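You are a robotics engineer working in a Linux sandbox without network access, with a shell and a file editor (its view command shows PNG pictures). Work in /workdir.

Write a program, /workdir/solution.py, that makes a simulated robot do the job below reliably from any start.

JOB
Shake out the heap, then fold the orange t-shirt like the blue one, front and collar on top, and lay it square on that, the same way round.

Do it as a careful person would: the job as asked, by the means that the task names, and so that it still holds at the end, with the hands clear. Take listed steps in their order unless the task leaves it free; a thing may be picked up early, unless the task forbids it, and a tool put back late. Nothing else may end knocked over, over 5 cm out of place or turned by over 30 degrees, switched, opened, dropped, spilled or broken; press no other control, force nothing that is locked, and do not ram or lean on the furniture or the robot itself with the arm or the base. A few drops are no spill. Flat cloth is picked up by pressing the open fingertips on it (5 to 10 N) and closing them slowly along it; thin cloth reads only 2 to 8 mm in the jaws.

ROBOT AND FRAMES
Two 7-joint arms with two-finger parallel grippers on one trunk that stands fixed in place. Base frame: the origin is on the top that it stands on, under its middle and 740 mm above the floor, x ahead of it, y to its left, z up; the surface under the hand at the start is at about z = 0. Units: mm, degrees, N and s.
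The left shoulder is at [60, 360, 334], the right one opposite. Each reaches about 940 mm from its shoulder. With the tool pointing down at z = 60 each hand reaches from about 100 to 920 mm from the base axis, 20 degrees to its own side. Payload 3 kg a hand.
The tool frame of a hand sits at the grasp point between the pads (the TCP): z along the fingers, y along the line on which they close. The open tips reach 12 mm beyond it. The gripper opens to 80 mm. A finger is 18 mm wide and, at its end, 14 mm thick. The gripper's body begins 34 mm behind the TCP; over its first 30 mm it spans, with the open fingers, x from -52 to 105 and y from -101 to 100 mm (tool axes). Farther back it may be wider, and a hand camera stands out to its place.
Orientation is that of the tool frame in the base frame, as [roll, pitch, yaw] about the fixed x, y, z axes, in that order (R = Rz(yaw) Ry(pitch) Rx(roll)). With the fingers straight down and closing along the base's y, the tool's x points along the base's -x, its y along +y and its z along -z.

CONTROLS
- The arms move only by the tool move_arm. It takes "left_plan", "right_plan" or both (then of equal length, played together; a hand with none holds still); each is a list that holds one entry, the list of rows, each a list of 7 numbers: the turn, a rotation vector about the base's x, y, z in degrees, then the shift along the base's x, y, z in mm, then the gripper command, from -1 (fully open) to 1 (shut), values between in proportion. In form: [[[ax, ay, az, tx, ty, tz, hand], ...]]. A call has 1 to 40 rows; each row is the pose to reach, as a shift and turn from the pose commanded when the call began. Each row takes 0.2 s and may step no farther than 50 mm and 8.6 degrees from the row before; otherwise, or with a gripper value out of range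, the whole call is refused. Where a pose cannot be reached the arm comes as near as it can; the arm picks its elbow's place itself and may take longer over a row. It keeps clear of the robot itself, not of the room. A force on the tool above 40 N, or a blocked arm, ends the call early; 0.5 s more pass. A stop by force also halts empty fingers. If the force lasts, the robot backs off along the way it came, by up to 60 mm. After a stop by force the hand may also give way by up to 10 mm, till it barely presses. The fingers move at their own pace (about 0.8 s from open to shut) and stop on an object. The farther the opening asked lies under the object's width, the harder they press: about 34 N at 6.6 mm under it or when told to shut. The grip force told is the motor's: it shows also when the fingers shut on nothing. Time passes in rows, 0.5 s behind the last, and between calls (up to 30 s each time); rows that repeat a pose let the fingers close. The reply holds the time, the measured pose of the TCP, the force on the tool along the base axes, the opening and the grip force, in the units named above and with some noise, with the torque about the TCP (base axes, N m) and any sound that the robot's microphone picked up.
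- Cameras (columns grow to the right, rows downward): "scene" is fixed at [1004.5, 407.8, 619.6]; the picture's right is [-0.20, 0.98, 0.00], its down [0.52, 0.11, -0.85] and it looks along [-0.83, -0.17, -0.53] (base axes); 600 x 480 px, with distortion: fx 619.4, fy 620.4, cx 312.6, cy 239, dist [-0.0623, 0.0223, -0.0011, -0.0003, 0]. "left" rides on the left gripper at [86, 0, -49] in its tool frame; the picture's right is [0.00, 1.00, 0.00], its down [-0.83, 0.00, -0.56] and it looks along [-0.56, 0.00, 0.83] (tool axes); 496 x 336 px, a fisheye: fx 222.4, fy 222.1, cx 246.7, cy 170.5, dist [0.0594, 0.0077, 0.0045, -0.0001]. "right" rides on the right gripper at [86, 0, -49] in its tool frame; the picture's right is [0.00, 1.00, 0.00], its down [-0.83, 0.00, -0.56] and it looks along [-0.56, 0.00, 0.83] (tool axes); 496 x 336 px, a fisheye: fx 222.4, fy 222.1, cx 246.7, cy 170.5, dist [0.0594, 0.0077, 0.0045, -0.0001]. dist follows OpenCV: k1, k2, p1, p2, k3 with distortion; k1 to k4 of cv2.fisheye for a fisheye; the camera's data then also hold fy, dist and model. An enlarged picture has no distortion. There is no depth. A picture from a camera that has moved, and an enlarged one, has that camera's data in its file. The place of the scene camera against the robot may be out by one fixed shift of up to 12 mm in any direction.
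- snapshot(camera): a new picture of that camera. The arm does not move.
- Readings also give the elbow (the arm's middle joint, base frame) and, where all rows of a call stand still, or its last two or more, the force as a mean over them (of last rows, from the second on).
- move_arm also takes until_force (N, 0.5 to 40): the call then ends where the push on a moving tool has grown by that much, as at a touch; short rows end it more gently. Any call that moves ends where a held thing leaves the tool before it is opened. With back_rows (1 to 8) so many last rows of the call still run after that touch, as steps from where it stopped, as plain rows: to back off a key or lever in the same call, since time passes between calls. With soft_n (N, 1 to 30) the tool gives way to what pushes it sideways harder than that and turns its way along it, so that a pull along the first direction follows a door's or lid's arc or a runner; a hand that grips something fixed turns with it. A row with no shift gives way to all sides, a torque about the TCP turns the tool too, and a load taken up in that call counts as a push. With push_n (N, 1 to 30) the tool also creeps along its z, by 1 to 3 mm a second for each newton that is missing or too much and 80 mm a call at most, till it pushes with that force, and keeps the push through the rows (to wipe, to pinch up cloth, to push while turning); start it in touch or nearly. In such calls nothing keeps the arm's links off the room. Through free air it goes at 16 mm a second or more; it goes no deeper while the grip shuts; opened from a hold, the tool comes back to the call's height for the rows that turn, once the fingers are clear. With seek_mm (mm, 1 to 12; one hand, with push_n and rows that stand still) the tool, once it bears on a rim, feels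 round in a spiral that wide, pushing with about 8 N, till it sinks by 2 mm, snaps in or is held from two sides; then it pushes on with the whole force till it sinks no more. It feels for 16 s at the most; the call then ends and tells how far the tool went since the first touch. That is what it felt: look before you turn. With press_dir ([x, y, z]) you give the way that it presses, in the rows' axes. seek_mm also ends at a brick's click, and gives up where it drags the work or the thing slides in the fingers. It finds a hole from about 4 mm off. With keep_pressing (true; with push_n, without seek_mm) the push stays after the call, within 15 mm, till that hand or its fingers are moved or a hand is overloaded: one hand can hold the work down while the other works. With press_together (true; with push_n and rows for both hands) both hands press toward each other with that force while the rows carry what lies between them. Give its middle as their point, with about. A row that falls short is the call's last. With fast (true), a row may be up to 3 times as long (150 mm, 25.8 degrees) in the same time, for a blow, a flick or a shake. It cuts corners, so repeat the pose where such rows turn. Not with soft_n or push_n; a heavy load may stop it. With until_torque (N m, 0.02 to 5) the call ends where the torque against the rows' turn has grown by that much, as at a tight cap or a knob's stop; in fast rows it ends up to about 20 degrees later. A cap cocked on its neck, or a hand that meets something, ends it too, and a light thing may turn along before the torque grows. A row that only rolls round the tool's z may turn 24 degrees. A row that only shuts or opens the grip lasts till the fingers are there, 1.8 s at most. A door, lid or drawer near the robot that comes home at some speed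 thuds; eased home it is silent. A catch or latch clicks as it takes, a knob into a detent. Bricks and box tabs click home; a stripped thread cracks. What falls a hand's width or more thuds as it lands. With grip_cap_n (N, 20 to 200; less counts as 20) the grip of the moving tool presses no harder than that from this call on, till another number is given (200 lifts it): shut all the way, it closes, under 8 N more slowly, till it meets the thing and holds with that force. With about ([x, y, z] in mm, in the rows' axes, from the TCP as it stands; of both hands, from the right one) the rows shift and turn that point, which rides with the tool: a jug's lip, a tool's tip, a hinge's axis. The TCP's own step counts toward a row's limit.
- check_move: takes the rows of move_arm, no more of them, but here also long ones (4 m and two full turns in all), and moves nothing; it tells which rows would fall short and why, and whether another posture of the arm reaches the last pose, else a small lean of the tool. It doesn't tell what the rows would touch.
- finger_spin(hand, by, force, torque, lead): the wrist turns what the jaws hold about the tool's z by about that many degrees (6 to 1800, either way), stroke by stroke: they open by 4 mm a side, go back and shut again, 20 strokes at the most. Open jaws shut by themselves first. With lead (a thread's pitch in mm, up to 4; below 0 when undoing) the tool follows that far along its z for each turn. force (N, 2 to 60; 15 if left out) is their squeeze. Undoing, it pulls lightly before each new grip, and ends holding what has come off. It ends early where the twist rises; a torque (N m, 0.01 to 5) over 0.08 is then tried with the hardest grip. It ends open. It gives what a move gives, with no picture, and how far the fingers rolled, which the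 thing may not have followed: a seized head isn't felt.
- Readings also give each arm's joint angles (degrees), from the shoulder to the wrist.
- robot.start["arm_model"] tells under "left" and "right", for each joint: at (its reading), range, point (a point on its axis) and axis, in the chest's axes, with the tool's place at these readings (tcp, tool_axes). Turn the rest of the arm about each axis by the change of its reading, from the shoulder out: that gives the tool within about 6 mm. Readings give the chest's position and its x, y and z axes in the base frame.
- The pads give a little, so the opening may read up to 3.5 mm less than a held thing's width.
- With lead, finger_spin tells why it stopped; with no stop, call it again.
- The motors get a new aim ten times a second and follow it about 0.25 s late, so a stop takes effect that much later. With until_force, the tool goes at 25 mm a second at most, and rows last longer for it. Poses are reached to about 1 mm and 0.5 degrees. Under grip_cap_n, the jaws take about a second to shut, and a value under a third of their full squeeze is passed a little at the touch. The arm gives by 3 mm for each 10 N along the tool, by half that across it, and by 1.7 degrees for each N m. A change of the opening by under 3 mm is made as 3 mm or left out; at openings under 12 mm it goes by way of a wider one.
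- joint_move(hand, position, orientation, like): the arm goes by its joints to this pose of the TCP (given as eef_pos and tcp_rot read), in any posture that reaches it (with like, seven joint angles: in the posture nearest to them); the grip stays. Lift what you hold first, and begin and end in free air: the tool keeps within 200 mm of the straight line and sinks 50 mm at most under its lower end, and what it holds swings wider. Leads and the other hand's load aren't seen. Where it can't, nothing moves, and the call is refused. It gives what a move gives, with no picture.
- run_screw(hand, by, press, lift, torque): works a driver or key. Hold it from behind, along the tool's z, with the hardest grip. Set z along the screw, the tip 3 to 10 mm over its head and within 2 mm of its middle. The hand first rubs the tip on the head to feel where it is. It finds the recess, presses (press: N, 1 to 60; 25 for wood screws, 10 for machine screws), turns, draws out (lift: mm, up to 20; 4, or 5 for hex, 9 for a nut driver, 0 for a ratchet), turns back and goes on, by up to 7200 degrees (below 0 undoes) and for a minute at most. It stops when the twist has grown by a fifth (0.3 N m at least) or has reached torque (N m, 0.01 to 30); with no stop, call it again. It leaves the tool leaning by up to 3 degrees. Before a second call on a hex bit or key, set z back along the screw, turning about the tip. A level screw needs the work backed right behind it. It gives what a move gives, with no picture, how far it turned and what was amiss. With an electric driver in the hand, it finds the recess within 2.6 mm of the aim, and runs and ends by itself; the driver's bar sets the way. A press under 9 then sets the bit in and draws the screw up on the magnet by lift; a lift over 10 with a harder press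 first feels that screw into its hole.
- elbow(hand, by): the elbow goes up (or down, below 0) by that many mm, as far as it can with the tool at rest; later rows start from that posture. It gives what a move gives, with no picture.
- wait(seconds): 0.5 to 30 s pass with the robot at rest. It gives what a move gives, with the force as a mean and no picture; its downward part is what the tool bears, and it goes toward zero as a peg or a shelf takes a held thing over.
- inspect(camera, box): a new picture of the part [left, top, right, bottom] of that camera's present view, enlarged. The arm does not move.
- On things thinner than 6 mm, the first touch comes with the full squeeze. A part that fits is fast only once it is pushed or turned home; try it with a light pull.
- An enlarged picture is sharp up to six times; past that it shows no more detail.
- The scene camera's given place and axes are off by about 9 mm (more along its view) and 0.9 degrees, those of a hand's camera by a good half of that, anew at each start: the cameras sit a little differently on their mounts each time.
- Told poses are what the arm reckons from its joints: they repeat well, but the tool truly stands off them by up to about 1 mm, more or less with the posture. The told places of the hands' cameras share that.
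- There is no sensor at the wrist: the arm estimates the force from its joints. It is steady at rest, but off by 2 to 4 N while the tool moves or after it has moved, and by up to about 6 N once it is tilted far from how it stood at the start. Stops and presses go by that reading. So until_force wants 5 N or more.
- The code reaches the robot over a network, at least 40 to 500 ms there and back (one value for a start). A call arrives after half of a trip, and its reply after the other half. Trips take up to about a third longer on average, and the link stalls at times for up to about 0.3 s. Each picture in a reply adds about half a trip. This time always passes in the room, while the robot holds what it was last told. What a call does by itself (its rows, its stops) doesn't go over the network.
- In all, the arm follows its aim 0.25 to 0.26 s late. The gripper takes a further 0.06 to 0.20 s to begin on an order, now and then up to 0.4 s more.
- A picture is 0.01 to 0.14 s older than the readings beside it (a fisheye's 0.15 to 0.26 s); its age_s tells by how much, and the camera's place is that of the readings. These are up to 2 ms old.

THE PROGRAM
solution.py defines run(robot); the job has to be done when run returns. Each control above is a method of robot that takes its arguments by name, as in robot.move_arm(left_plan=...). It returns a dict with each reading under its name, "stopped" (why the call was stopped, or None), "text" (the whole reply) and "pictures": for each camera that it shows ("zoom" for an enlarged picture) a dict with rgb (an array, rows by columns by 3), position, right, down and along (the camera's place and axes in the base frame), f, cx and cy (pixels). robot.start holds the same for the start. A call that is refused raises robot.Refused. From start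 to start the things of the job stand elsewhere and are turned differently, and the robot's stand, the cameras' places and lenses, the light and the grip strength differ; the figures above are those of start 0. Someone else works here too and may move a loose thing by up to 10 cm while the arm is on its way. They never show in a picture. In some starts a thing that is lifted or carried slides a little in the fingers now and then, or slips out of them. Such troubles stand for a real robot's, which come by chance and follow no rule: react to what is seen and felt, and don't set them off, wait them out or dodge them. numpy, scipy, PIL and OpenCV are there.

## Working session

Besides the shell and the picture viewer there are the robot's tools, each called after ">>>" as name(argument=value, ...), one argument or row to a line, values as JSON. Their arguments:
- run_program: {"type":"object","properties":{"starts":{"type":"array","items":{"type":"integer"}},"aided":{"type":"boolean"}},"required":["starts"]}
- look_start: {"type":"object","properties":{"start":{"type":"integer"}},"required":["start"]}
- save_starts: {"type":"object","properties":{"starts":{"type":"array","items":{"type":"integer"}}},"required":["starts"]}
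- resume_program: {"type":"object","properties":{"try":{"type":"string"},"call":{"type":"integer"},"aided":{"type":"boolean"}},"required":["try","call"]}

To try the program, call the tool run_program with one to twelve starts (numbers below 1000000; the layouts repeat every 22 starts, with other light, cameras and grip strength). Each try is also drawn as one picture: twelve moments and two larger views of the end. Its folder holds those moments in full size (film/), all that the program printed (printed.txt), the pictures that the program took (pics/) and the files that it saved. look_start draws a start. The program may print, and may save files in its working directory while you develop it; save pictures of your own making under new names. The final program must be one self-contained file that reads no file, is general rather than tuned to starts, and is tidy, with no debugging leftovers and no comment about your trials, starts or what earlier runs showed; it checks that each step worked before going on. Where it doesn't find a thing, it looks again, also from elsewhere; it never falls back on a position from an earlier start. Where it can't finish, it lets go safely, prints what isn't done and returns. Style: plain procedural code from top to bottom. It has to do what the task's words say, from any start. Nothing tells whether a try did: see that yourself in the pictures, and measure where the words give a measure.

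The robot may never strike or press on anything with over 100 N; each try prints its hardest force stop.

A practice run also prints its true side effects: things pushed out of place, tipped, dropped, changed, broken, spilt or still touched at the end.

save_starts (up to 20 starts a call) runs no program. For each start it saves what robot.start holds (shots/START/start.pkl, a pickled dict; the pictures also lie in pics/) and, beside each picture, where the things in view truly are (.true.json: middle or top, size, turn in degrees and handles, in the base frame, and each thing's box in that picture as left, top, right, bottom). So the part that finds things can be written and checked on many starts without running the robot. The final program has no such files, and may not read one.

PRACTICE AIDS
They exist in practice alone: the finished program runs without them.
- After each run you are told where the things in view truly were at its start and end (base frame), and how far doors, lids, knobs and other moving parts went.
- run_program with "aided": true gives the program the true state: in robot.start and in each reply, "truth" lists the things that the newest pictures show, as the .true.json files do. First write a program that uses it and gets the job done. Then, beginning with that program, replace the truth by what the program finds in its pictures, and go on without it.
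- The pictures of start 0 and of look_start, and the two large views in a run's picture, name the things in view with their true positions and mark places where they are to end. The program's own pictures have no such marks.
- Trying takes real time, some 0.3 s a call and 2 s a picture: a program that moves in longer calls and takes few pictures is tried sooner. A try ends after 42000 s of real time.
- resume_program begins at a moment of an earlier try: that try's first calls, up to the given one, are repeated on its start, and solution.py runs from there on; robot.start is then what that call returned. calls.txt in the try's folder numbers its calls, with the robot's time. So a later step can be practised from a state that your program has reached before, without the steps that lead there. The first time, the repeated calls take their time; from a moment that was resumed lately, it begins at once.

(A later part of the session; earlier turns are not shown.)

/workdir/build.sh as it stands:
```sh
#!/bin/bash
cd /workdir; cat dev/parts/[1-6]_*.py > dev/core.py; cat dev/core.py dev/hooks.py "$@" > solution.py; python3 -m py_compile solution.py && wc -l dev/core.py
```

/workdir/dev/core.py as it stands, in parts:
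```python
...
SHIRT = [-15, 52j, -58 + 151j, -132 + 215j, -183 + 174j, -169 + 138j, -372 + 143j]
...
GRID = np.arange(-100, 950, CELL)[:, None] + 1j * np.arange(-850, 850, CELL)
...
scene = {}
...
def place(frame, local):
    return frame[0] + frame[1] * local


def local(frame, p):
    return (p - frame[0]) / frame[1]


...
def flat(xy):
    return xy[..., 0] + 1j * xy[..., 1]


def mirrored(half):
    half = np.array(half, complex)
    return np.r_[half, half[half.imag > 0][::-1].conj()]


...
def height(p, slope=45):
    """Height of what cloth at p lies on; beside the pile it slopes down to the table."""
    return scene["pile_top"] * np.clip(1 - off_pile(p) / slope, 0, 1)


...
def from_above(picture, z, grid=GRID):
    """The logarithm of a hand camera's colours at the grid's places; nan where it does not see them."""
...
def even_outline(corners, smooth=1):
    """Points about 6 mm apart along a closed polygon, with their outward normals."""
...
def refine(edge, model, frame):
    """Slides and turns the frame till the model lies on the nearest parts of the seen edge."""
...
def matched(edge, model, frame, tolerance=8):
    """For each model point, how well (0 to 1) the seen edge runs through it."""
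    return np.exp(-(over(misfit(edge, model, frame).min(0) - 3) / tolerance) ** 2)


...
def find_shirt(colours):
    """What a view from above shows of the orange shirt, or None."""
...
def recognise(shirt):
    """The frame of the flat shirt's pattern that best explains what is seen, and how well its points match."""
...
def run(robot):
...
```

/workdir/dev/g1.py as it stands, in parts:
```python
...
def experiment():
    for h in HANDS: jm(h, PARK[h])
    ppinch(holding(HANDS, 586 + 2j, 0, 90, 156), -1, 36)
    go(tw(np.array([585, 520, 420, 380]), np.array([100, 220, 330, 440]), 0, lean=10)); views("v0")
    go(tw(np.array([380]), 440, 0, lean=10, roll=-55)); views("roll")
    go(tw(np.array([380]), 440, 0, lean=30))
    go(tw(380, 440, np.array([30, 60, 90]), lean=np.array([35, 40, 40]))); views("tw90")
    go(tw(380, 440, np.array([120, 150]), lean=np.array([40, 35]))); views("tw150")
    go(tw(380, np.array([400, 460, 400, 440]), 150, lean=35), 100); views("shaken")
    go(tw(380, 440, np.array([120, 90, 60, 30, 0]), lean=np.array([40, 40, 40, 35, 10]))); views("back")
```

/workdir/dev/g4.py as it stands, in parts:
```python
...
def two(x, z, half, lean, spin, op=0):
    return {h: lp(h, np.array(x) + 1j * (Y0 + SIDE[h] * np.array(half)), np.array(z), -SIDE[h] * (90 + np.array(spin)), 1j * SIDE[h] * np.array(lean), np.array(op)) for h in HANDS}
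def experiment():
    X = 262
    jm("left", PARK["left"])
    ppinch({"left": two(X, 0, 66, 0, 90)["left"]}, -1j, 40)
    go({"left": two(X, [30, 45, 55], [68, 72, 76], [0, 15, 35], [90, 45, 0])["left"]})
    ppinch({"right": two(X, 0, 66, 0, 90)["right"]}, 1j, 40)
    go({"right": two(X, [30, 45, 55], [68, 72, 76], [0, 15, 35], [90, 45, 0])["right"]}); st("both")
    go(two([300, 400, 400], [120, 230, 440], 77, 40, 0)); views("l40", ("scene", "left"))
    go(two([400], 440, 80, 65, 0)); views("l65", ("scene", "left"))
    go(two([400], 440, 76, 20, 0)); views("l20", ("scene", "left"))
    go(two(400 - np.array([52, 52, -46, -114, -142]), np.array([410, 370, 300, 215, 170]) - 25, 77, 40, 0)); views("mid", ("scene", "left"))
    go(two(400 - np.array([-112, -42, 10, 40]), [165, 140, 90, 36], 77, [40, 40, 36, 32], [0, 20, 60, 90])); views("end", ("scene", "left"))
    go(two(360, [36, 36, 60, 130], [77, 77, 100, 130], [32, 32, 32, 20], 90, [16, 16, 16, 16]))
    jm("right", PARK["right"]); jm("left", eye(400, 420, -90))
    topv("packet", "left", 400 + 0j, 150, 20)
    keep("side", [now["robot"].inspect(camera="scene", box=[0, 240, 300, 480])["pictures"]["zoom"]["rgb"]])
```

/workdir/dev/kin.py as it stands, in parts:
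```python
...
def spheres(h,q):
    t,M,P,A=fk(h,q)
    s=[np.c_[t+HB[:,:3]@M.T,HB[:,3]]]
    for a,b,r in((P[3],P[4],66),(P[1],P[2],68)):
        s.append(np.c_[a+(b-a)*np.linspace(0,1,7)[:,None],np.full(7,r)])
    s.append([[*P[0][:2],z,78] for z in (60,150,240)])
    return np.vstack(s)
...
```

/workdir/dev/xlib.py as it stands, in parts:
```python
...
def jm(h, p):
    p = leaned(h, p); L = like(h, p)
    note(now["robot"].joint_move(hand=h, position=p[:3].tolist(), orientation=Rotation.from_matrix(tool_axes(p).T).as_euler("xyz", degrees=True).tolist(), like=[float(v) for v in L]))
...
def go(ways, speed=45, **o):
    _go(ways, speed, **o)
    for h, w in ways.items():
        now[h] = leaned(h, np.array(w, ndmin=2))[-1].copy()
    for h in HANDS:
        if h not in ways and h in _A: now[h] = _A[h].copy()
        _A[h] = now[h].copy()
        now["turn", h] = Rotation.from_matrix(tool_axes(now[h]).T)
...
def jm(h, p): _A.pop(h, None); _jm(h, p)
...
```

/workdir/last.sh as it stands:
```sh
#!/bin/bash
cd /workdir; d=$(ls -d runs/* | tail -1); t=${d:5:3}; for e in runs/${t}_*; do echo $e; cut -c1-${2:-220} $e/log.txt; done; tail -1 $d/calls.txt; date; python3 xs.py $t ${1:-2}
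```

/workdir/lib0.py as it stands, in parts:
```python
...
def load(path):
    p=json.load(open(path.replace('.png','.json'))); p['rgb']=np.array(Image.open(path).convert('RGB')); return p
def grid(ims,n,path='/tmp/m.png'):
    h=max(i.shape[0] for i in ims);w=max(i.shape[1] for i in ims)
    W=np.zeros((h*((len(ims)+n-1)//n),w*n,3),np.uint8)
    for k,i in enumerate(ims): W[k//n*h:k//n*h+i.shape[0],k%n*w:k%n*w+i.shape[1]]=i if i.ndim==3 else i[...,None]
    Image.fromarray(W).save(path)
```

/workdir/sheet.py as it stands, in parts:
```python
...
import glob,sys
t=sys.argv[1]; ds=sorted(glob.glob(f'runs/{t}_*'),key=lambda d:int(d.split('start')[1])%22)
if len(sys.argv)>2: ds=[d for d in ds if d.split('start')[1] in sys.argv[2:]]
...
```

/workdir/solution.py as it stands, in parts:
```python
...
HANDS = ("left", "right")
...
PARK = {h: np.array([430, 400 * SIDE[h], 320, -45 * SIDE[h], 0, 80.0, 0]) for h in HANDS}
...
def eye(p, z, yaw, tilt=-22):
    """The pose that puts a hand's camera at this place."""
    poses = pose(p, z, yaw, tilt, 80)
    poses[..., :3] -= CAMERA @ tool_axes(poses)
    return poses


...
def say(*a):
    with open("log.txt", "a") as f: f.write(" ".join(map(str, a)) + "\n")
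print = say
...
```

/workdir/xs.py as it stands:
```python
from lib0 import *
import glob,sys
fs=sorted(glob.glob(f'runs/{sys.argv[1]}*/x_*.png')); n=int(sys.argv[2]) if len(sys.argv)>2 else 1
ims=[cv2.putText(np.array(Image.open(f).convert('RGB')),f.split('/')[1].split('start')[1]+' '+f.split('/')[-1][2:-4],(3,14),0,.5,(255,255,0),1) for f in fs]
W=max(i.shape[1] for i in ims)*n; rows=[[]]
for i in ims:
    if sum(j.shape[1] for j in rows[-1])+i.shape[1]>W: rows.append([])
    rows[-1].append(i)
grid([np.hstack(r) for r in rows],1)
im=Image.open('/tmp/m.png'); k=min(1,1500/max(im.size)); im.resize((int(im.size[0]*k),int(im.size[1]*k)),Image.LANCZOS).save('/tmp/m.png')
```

View /tmp/m.png

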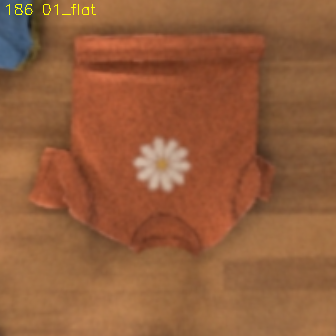

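```bash
cd /workdir && cat > dev/dry.py <<'E'
# dry run of solution.py (an experiment) with a robot that only follows; reports IK trouble
import sys,os,pickle,json,numpy as np,shutil
from scipy.spatial.transform import Rotation as Rot
sys.path.insert(0,'/workdir/dev'); import kin
class Refused(Exception): pass
class Dry:
    Refused=Refused
    def __init__(s,i,say):
        s.start=pickle.load(open(f'/workdir/shots/{i}/start.pkl','rb')); s.say=say
        s.r=dict(s.start); s.r['pictures']={}; s.q={h:s.start[h+'_joint angles'] for h in ('left','right')}; s.n=0
    def gaps(s,Q,n,bad=''):
        g=gp=999
        for i in range(n):
            sp=[kin.spheres(h,Q[h][i] if h in Q else s.q[h]) for h in ('left','right')]
            g=min(g,kin.gap(*sp)); gp=min(gp,kin.gap(sp[0],kin.POLE),kin.gap(sp[1],kin.POLE))
        if bad or g<5 or gp<10: s.say(f'!! call {s.n} gap {g:.0f} pole {gp:.0f}',bad)
    def move_arm(s,left_plan=None,right_plan=None,fast=False,**kw):
        n=None; Q={}; s.n+=1; bad=''
        assert not(fast and 'push_n' in kw)
        for h,p in (('left',left_plan),('right',right_plan)):
            if p is None: continue
            json.dumps([p,fast,kw])
            a=np.array(p[0]); assert 1<=len(a)<=40 and a.shape[1]==7 and n in (None,len(a)); n=len(a)
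            assert np.abs(a[:,6]).max()<=1,a[:,6]
            b=np.vstack([np.zeros(7),a]); k=3 if fast else 1
            assert np.linalg.norm(np.diff(b[:,3:6],axis=0),axis=1).max()<=50*k,'step'
            R=Rot.from_rotvec(b[:,:3],degrees=True)
            assert np.degrees((R[1:]*R[:-1].inv()).magnitude()).max()<=8.6*k,'turn'
            Q[h]=[]; R0=Rot.from_euler('xyz',s.r[h+'_tcp_rot'],degrees=True)
            for i in range(n):
                s.q[h],e,ea,mg=kin.ik(h,np.array(s.r[h+'_eef_pos'])+a[i,3:6],(R[i+1]*R0).as_matrix(),s.q[h],9); Q[h].append(s.q[h])
                if e>3 or ea>2: bad=f' REACH {h} row {i} {np.round(np.array(s.r[h+"_eef_pos"])+a[i,3:6])} e={e:.0f} {ea:.0f} q={np.round(s.q[h])}'
            s.r[h+'_eef_pos']=[round(float(v),1) for v in np.array(s.r[h+'_eef_pos'])+a[-1,3:6]]
            s.r[h+'_tcp_rot']=list((R[-1]*R0).as_euler('xyz',degrees=True))
            s.r[h+'_opening']=max(4,40*(1-a[-1,6])); s.r[h+'_joint angles']=list(s.q[h])
        s.gaps(Q,n,bad)
        s.r['time']=round(s.r['time']+.2*n+.7,1); s.r['stopped']=None
        return dict(s.r)
    def joint_move(s,hand,position,orientation,like):
        json.dumps([position,orientation,like]); s.n+=1
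        q,e,ea,mg=kin.ik(hand,np.array(position),Rot.from_euler('xyz',orientation,degrees=True).as_matrix(),like,30)
        s.gaps({hand:np.linspace(s.q[hand],q,10)},10,f' JM REACH {hand} {np.round(position)} {e:.0f} {ea:.0f} {np.round(q)}' if e>3 or ea>2 else '')
        s.q[hand]=q; s.r[hand+'_eef_pos']=[round(v,1) for v in position]; s.r[hand+'_tcp_rot']=orientation; s.r[hand+'_joint angles']=list(q)
        s.r['time']=round(s.r['time']+2.4,1); s.r['stopped']=None
        return dict(s.r)
    def wait(s,seconds): s.r['time']+=seconds+.3; return dict(s.r)
    def snapshot(s,camera): return {'pictures':{camera:s.start['pictures'][camera]}}
    def inspect(s,camera,box): return {'pictures':{'zoom':s.start['pictures'][camera]}}
if __name__=='__main__':
    d='/tmp/mock/dry'; shutil.rmtree(d,ignore_errors=True); os.makedirs(d); os.chdir(d); os.environ['MOCKDIR']=d
    G={}; exec(compile(open('/workdir/solution.py').read(),'solution.py','exec'),G)
    G['run'](Dry(int(sys.argv[1]) if len(sys.argv)>1 else 10,G['say']))
    for l in open('log.txt'):
        if not l.startswith(('down','pinched')): print(l.rstrip()[:150])
E
python3 - <<'E'
s=open('/workdir/dev/g4.py').read()
s=s.replace('[68, 72, 76], [0, 15, 35], [90, 45, 0])["left"]})','[68, 70, 72], [0, 8, 15], [90, 45, 0])["left"]}, 130)')
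s=s.replace('[68, 72, 76], [0, 15, 35], [90, 45, 0])["right"]})','[68, 70, 72], [0, 8, 15], [90, 45, 0])["right"]}, 130)')
s=s.replace('go(two([300, 400, 400], [120, 230, 440], 77, 40, 0))','go(two([300, 400, 400], [120, 230, 440], [72, 75, 77], [15, 28, 40], 0), 80)')
s=s.replace('65, 0));','65, 0), 100);').replace('76, 20, 0));','76, 20, 0), 100);')
s=s.replace('two(400 - np','two(470 - np').replace('two(360,','two(430,').replace('eye(400,','eye(470,').replace('"left", 400 + 0j','"left", 470 + 0j')
s=s.replace('[0, 20, 60, 90]));','[0, 20, 60, 90]), 70);')
s=s.replace('    jm("left", PARK["left"])\n','    for h in HANDS: jm(h, PARK[h])\n')
open('/workdir/dev/g4.py','w').write(s)
E
./build.sh dev/xlib.py dev/g4.py; python3 dev/dry.py
```

```text
1122 dev/core.py
both t=22.8 c=12 l[262.0, 80.0, 55.0] F=[0.0, 0.0, 0.0] op=4 r[262.0, -64.0, 55.0] F=[0.0, 0.0, 0.0] op=4
l40 t=24.7 c=16 l[400.0, 85.0, 440.0] F=[0.0, 0.0, 0.0] op=4 r[400.0, -69.0, 440.0] F=[0.0, 0.0, 0.0] op=4
l65 t=26.6 c=20 l[400.0, 88.0, 440.0] F=[0.0, 0.0, 0.0] op=4 r[400.0, -72.0, 440.0] F=[0.0, 0.0, 0.0] op=4
l20 t=28.7 c=24 l[400.0, 84.0, 440.0] F=[0.0, 0.0, 0.0] op=4 r[400.0, -68.0, 440.0] F=[0.0, 0.0, 0.0] op=4
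mid t=32.6 c=28 l[612.0, 85.0, 145.0] F=[0.0, 0.0, 0.0] op=4 r[612.0, -69.0, 145.0] F=[0.0, 0.0, 0.0] op=4
end t=36.5 c=32 l[430.0, 85.0, 36.0] F=[0.0, 0.0, 0.0] op=4 r[430.0, -69.0, 36.0] F=[0.0, 0.0, 0.0] op=4
```

>>> resume_program(
  try="026_start186",
  call=54,
  aided=true,
)

```text
start 186: the program ran to its end; ended at 178 s after 38 calls; force stops 0; side effects: none; picture: runs/028_start186/film.png
truly, at the start (base frame, mm): orange t-shirt middle [363.0, 434.0, 33.0], its own corners (two of the hem, then the upper outer ends) [[416.0, 344.0, 3.0], [404.0, 433.0, 1.0], [422.0, 515.0, 4.0], [277.0, 381.0, 1.0]], the middle of its top edge [305.0, 517.0, 11.0], 23% lying open; folded blue t-shirt middle [584.0, 299.0, 30.0], turned 175.0 degrees; folded yellow t-shirt middle [589.0, 294.0, 10.0], turned 172.0 degrees
truly, at the end (base frame, mm): orange t-shirt middle [499.0, 5.0, 11.0], its own corners (two of the hem, then the upper outer ends) [[443.0, -144.0, 2.0], [449.0, 131.0, 6.0], [512.0, 39.0, 5.0], [477.0, -67.0, 6.0]], the middle of its top edge [390.0, 18.0, 2.0], 43% lying open
```

```bash
cd /workdir && ./last.sh 2
```

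```text
runs/028_start186
down t=128.0 c=5 l[262.5, 93.8, 15.1] F=[0.4, -0.6, 4.3] op=40.0 
pinched t=129.9 c=6 l[262.4, 73.7, 15.4] F=[-0.6, 1.2, 2.2] op=3.6 
down t=137.5 c=10 r[262.4, -77.5, 15.4] F=[-0.3, -2.5, 8.6] op=40.2 
pinched t=139.5 c=11 r[262.4, -58.1, 15.6] F=[-0.4, -2.6, 10.2] op=3.6 
both t=142.4 c=12 l[262.3, 79.7, 55.2] F=[1.1, 0.0, -0.3] op=3.6 r[261.8, -65.0, 54.7] F=[1.1, 0.4, 1.6] op=3.4 
   elbow off left 180 [400.0, 85.0, 441.0, -90.0, 40.0, 0.0, 0.0] [-106.2, 44.4, 141.6, 145.8, 6.5, 44.8, -55.4]
l40 t=147.1 c=16 l[400.4, 85.2, 440.7] F=[0.1, 0.7, -1.8] op=3.6 r[400.3, -69.5, 438.5] F=[1.4, 1.3, 0.8] op=3.4 
   elbow off left 287 [400.0, 88.0, 440.0, -90.0, 65.0, 0.0, 0.0] [-95.9, 59.7, 127.8, 155.8, 16.8, 26.3, -70.3]
l65 t=150.1 c=20 l[400.0, 87.6, 440.4] F=[0.1, 0.1, -0.3] op=3.6 r[399.7, -72.1, 438.5] F=[3.7, 2.3, 2.1] op=3.4 
l20 t=153.9 c=24 l[400.4, 84.0, 440.4] F=[0.9, 1.0, -0.6] op=3.6 r[399.4, -67.8, 439.3] F=[2.1, 0.7, 2.4] op=3.4 
mid t=158.9 c=28 l[612.4, 85.0, 145.4] F=[0.4, 0.4, -0.9] op=3.6 r[611.6, -68.8, 143.8] F=[1.7, 1.3, 1.2] op=3.4 
end t=163.9 c=32 l[429.9, 84.9, 36.8] F=[-0.3, 0.4, 0.3] op=3.5 r[429.6, -69.0, 35.7] F=[1.1, 0.4, 2.7] op=3.2 
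  T orange t-shirt [499.0, 5.0, 11.0] None 39.0 [[443.0, -144.0, 2.0], [449.0, 131.0, 6.0], [512.0, 39.0, 5.0], [477.0, -67.0, 6.0]] [390.0, 18.0, 2.0] 0.43
92 177.6 s inspect
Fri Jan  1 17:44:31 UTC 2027
```

View /tmp/m.png

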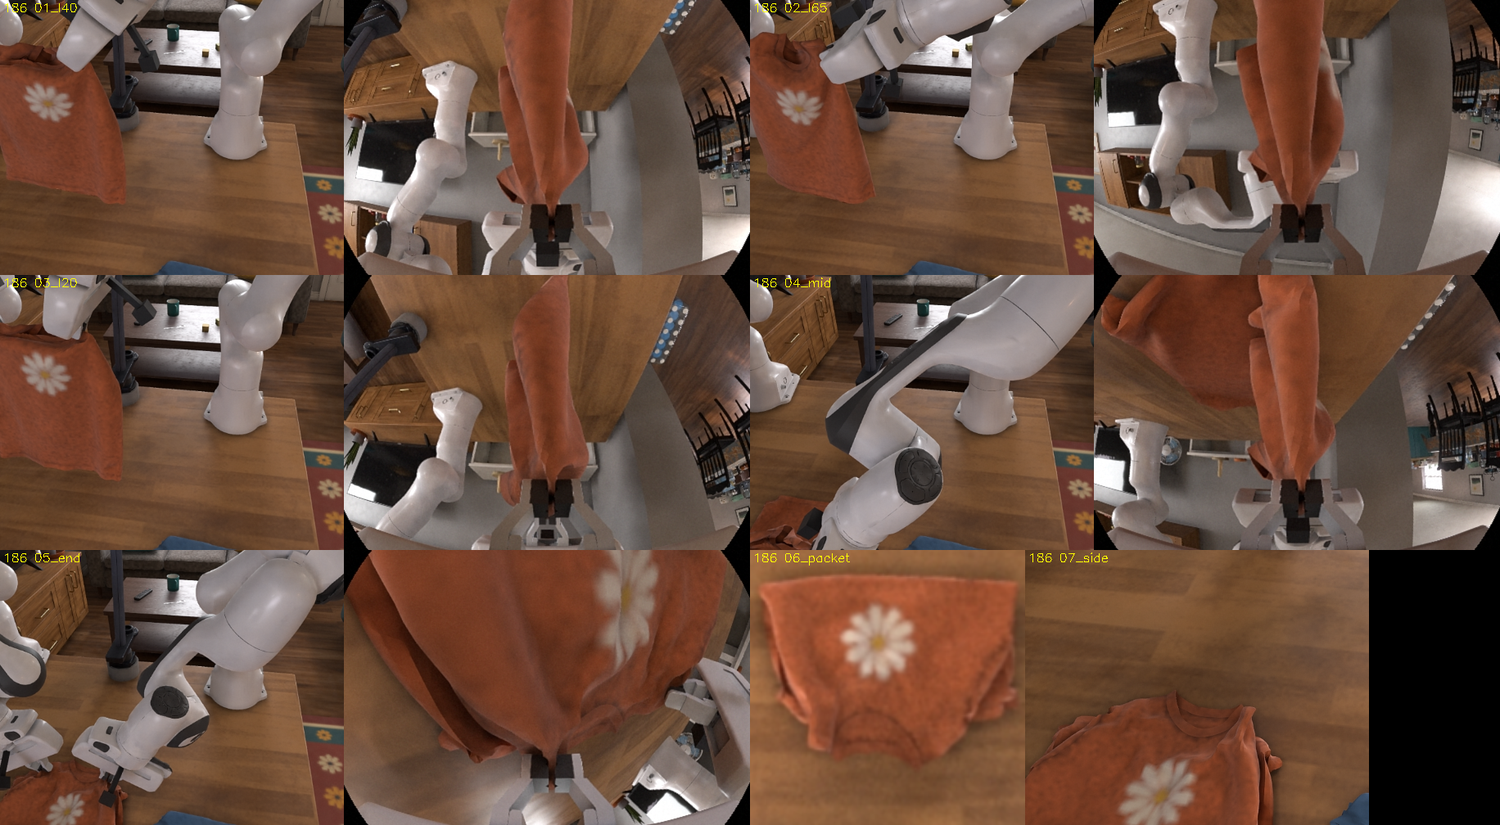

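```bash
cd /workdir
python3 - <<'E'
from lib0 import *
import glob
fs=sorted(glob.glob('runs/025_start186/pics/*scene.png')); print(fs)
ims=[cv2.resize(np.array(Image.open(f).convert('RGB'))[40:360,0:260],None,fx=1.5,fy=1.5,interpolation=cv2.INTER_CUBIC) for f in fs[:4]]
fs=sorted(glob.glob('runs/025_start186/pics/*left.png'))
ims+=[cv2.resize(np.array(Image.open(f).convert('RGB')),(390,264)) for f in fs[:4]]
grid(ims,4)
E
```

```text
['runs/025_start186/pics/071_scene.png', 'runs/025_start186/pics/076_scene.png', 'runs/025_start186/pics/083_scene.png', 'runs/025_start186/pics/088_scene.png', 'runs/025_start186/pics/093_scene.png', 'runs/025_start186/pics/099_scene.png']
```

View /tmp/m.png

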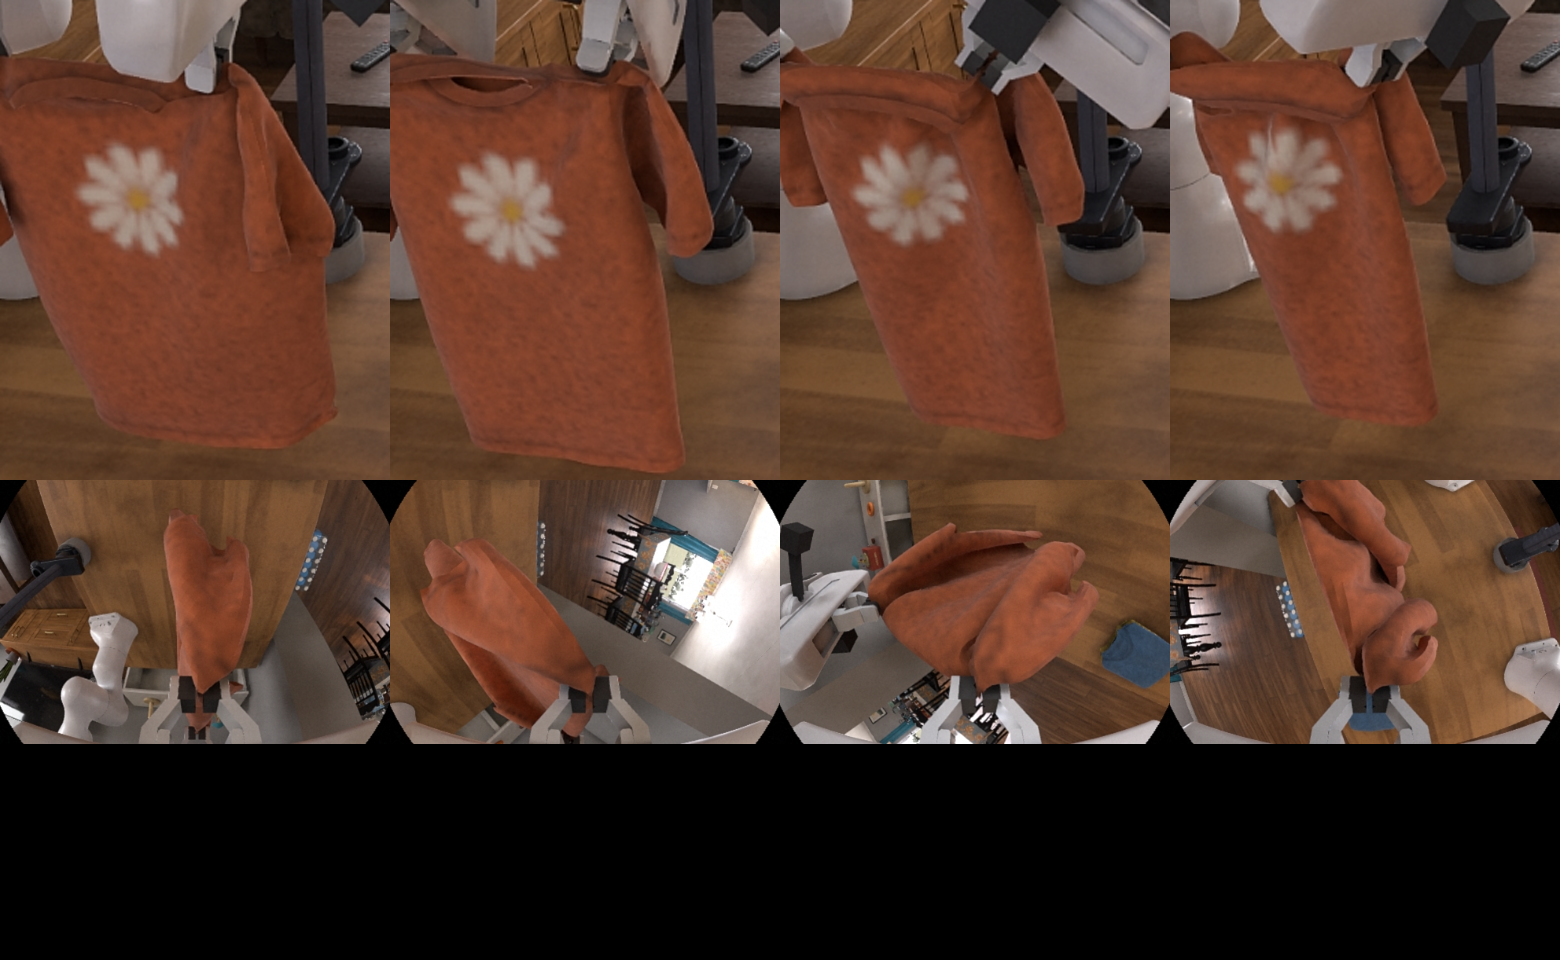

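```bash
cd /workdir
cat > bystep.py <<'E'
from lib0 import *
import glob,sys,re
t,steps=sys.argv[1],sys.argv[2].split(','); S=int(sys.argv[3]) if len(sys.argv)>3 else 250; ims=[]
for d in sorted(glob.glob(f'runs/{t}_*')):
    prev=None; broke=False
    for l in open(d+'/log.txt'):
        if 'broken' in l: broke=True
        m=re.match(r'L(\d+) .*step=(\w+)',l)
        if m:
            if m[2] in steps and not broke:
                i=np.array(Image.open(f'{d}/v_{int(m[1]):02d}.png').convert('RGB'))
                ims.append(cv2.putText(cv2.resize(i,(S,S),interpolation=cv2.INTER_AREA),d.split('start')[1]+' L'+m[1]+' '+m[2],(3,14),0,.45,(255,255,0),1))
            broke=False
grid(ims[:42],1750//S)
E
python3 bystep.py 019 ends,sleeves 290
```

```text
(no output)
```

View /tmp/m.png

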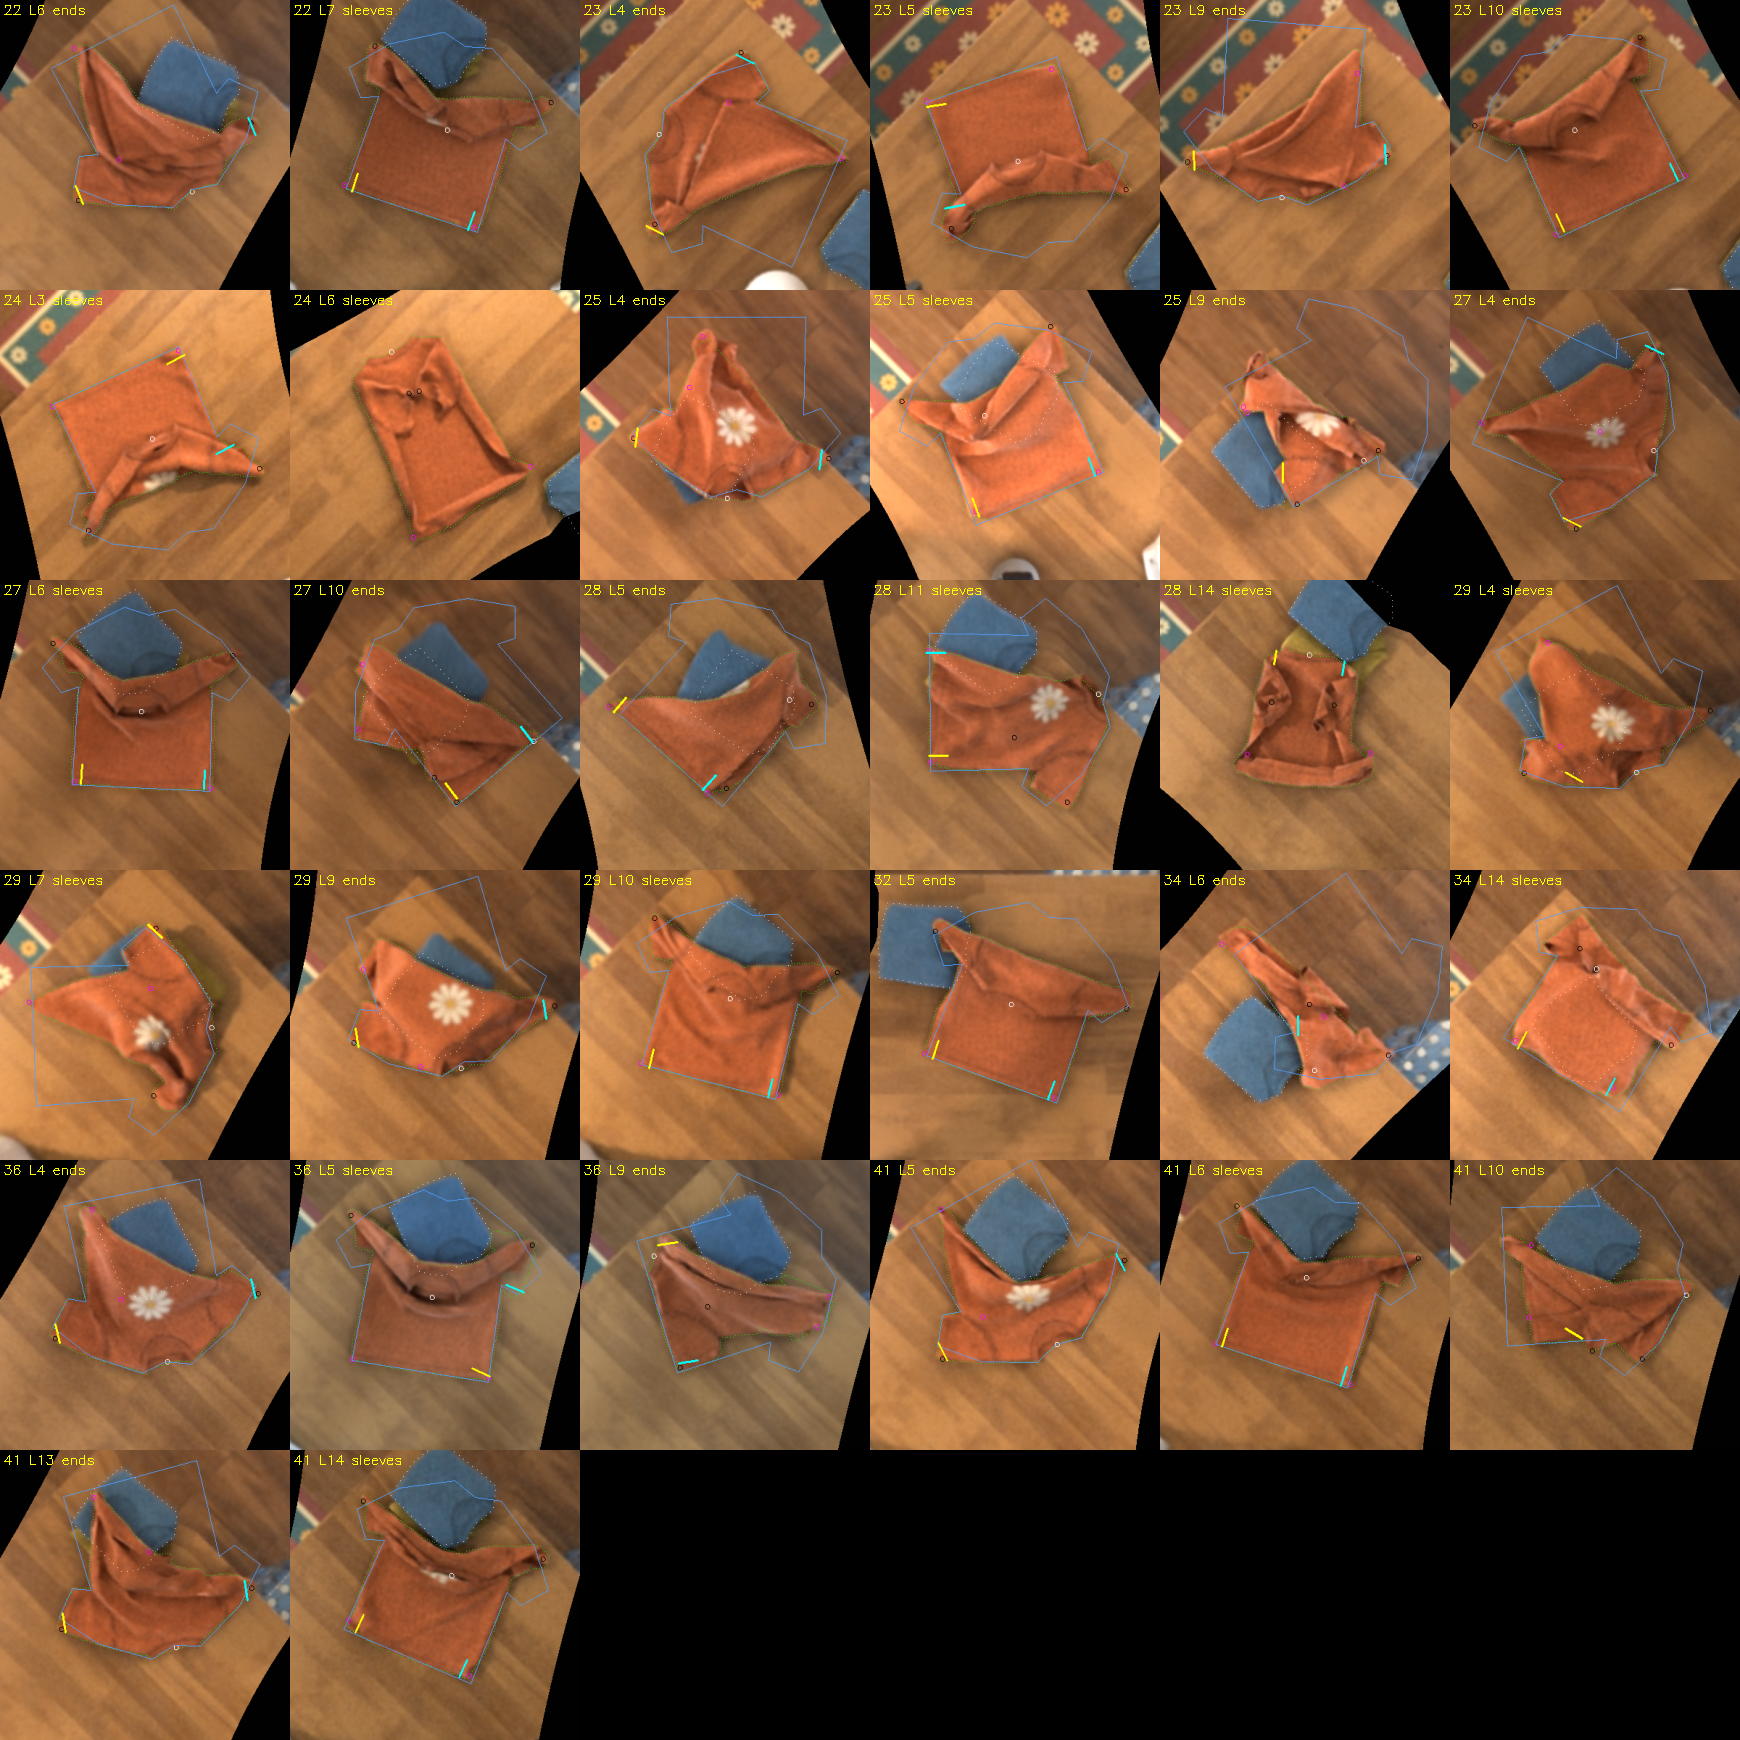

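```bash
cd /workdir && cp -r dev/parts dev/parts_v1 && cp dev/core.py dev/core_v1.py && cp dev/hooks.py dev/hooks_v1.py && python3 - <<'E'
exec(open('/workdir/dev/core_v1.py').read())
import pickle,glob
from lib0 import grid
# mean outline of the flat shirt's top in the frame of the true neck
P,N=even_outline(mirrored(SHIRT)); top=(P.real>-62)
im=np.full((600,1000,3),255,'u1')
def px(q): return (int(500-2*q.imag),int(60-2*q.real))
for s,Ls in ((24,[5,8,9,10,11,12,13,14,15]),(23,[11,12])):
  for L in Ls:
    d=pickle.load(open(f'runs/019_start{s}/s_{L:02d}.pkl','rb')); scene.update(d['scene'])
    sh=find_shirt(from_above(d['pic'],height(GRID)+4)); fr,_,_=recognise(sh)
    sides=(P.real<-200)&(P.real>-300)
    fr=refine(sh['edge'],(P[top|sides],N[top|sides]),place(fr,-8) and (place(fr,-8),fr[1]))
    T=[t for t in d['truth'] if 'neck' in t][0]
    print(s,L,np.round(local(fr,flat(np.array(T['neck'])))), round(matched(sh['edge'],(P[top],N[top]),fr).mean(),2))
    for q in local(fr,sh['edge'][0]): cv2.circle(im,px(q),1,(200,80,0),-1)
for q in P: cv2.circle(im,px(q),2,(0,0,255),-1)
for k in range(-200,201,50): cv2.line(im,px(k*1j+20),px(k*1j+10),(0,0,0)); cv2.line(im,px(min(k,0)+240j),px(min(k,0)+230j),(0,0,0))
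grid([im],1)
E
```

```text
24 5 (-13+1j) 0.97
24 8 (-10-2j) 0.86
24 9 (-11-2j) 0.85
24 10 (-12-3j) 0.93
24 11 (-13-5j) 0.89
24 12 (-12-3j) 0.9
24 13 (-14-3j) 0.9
24 14 (-12-1j) 0.95
24 15 (-12-0j) 0.95
23 11 (-11+31j) 0.41
23 12 (-15-0j) 0.85
```

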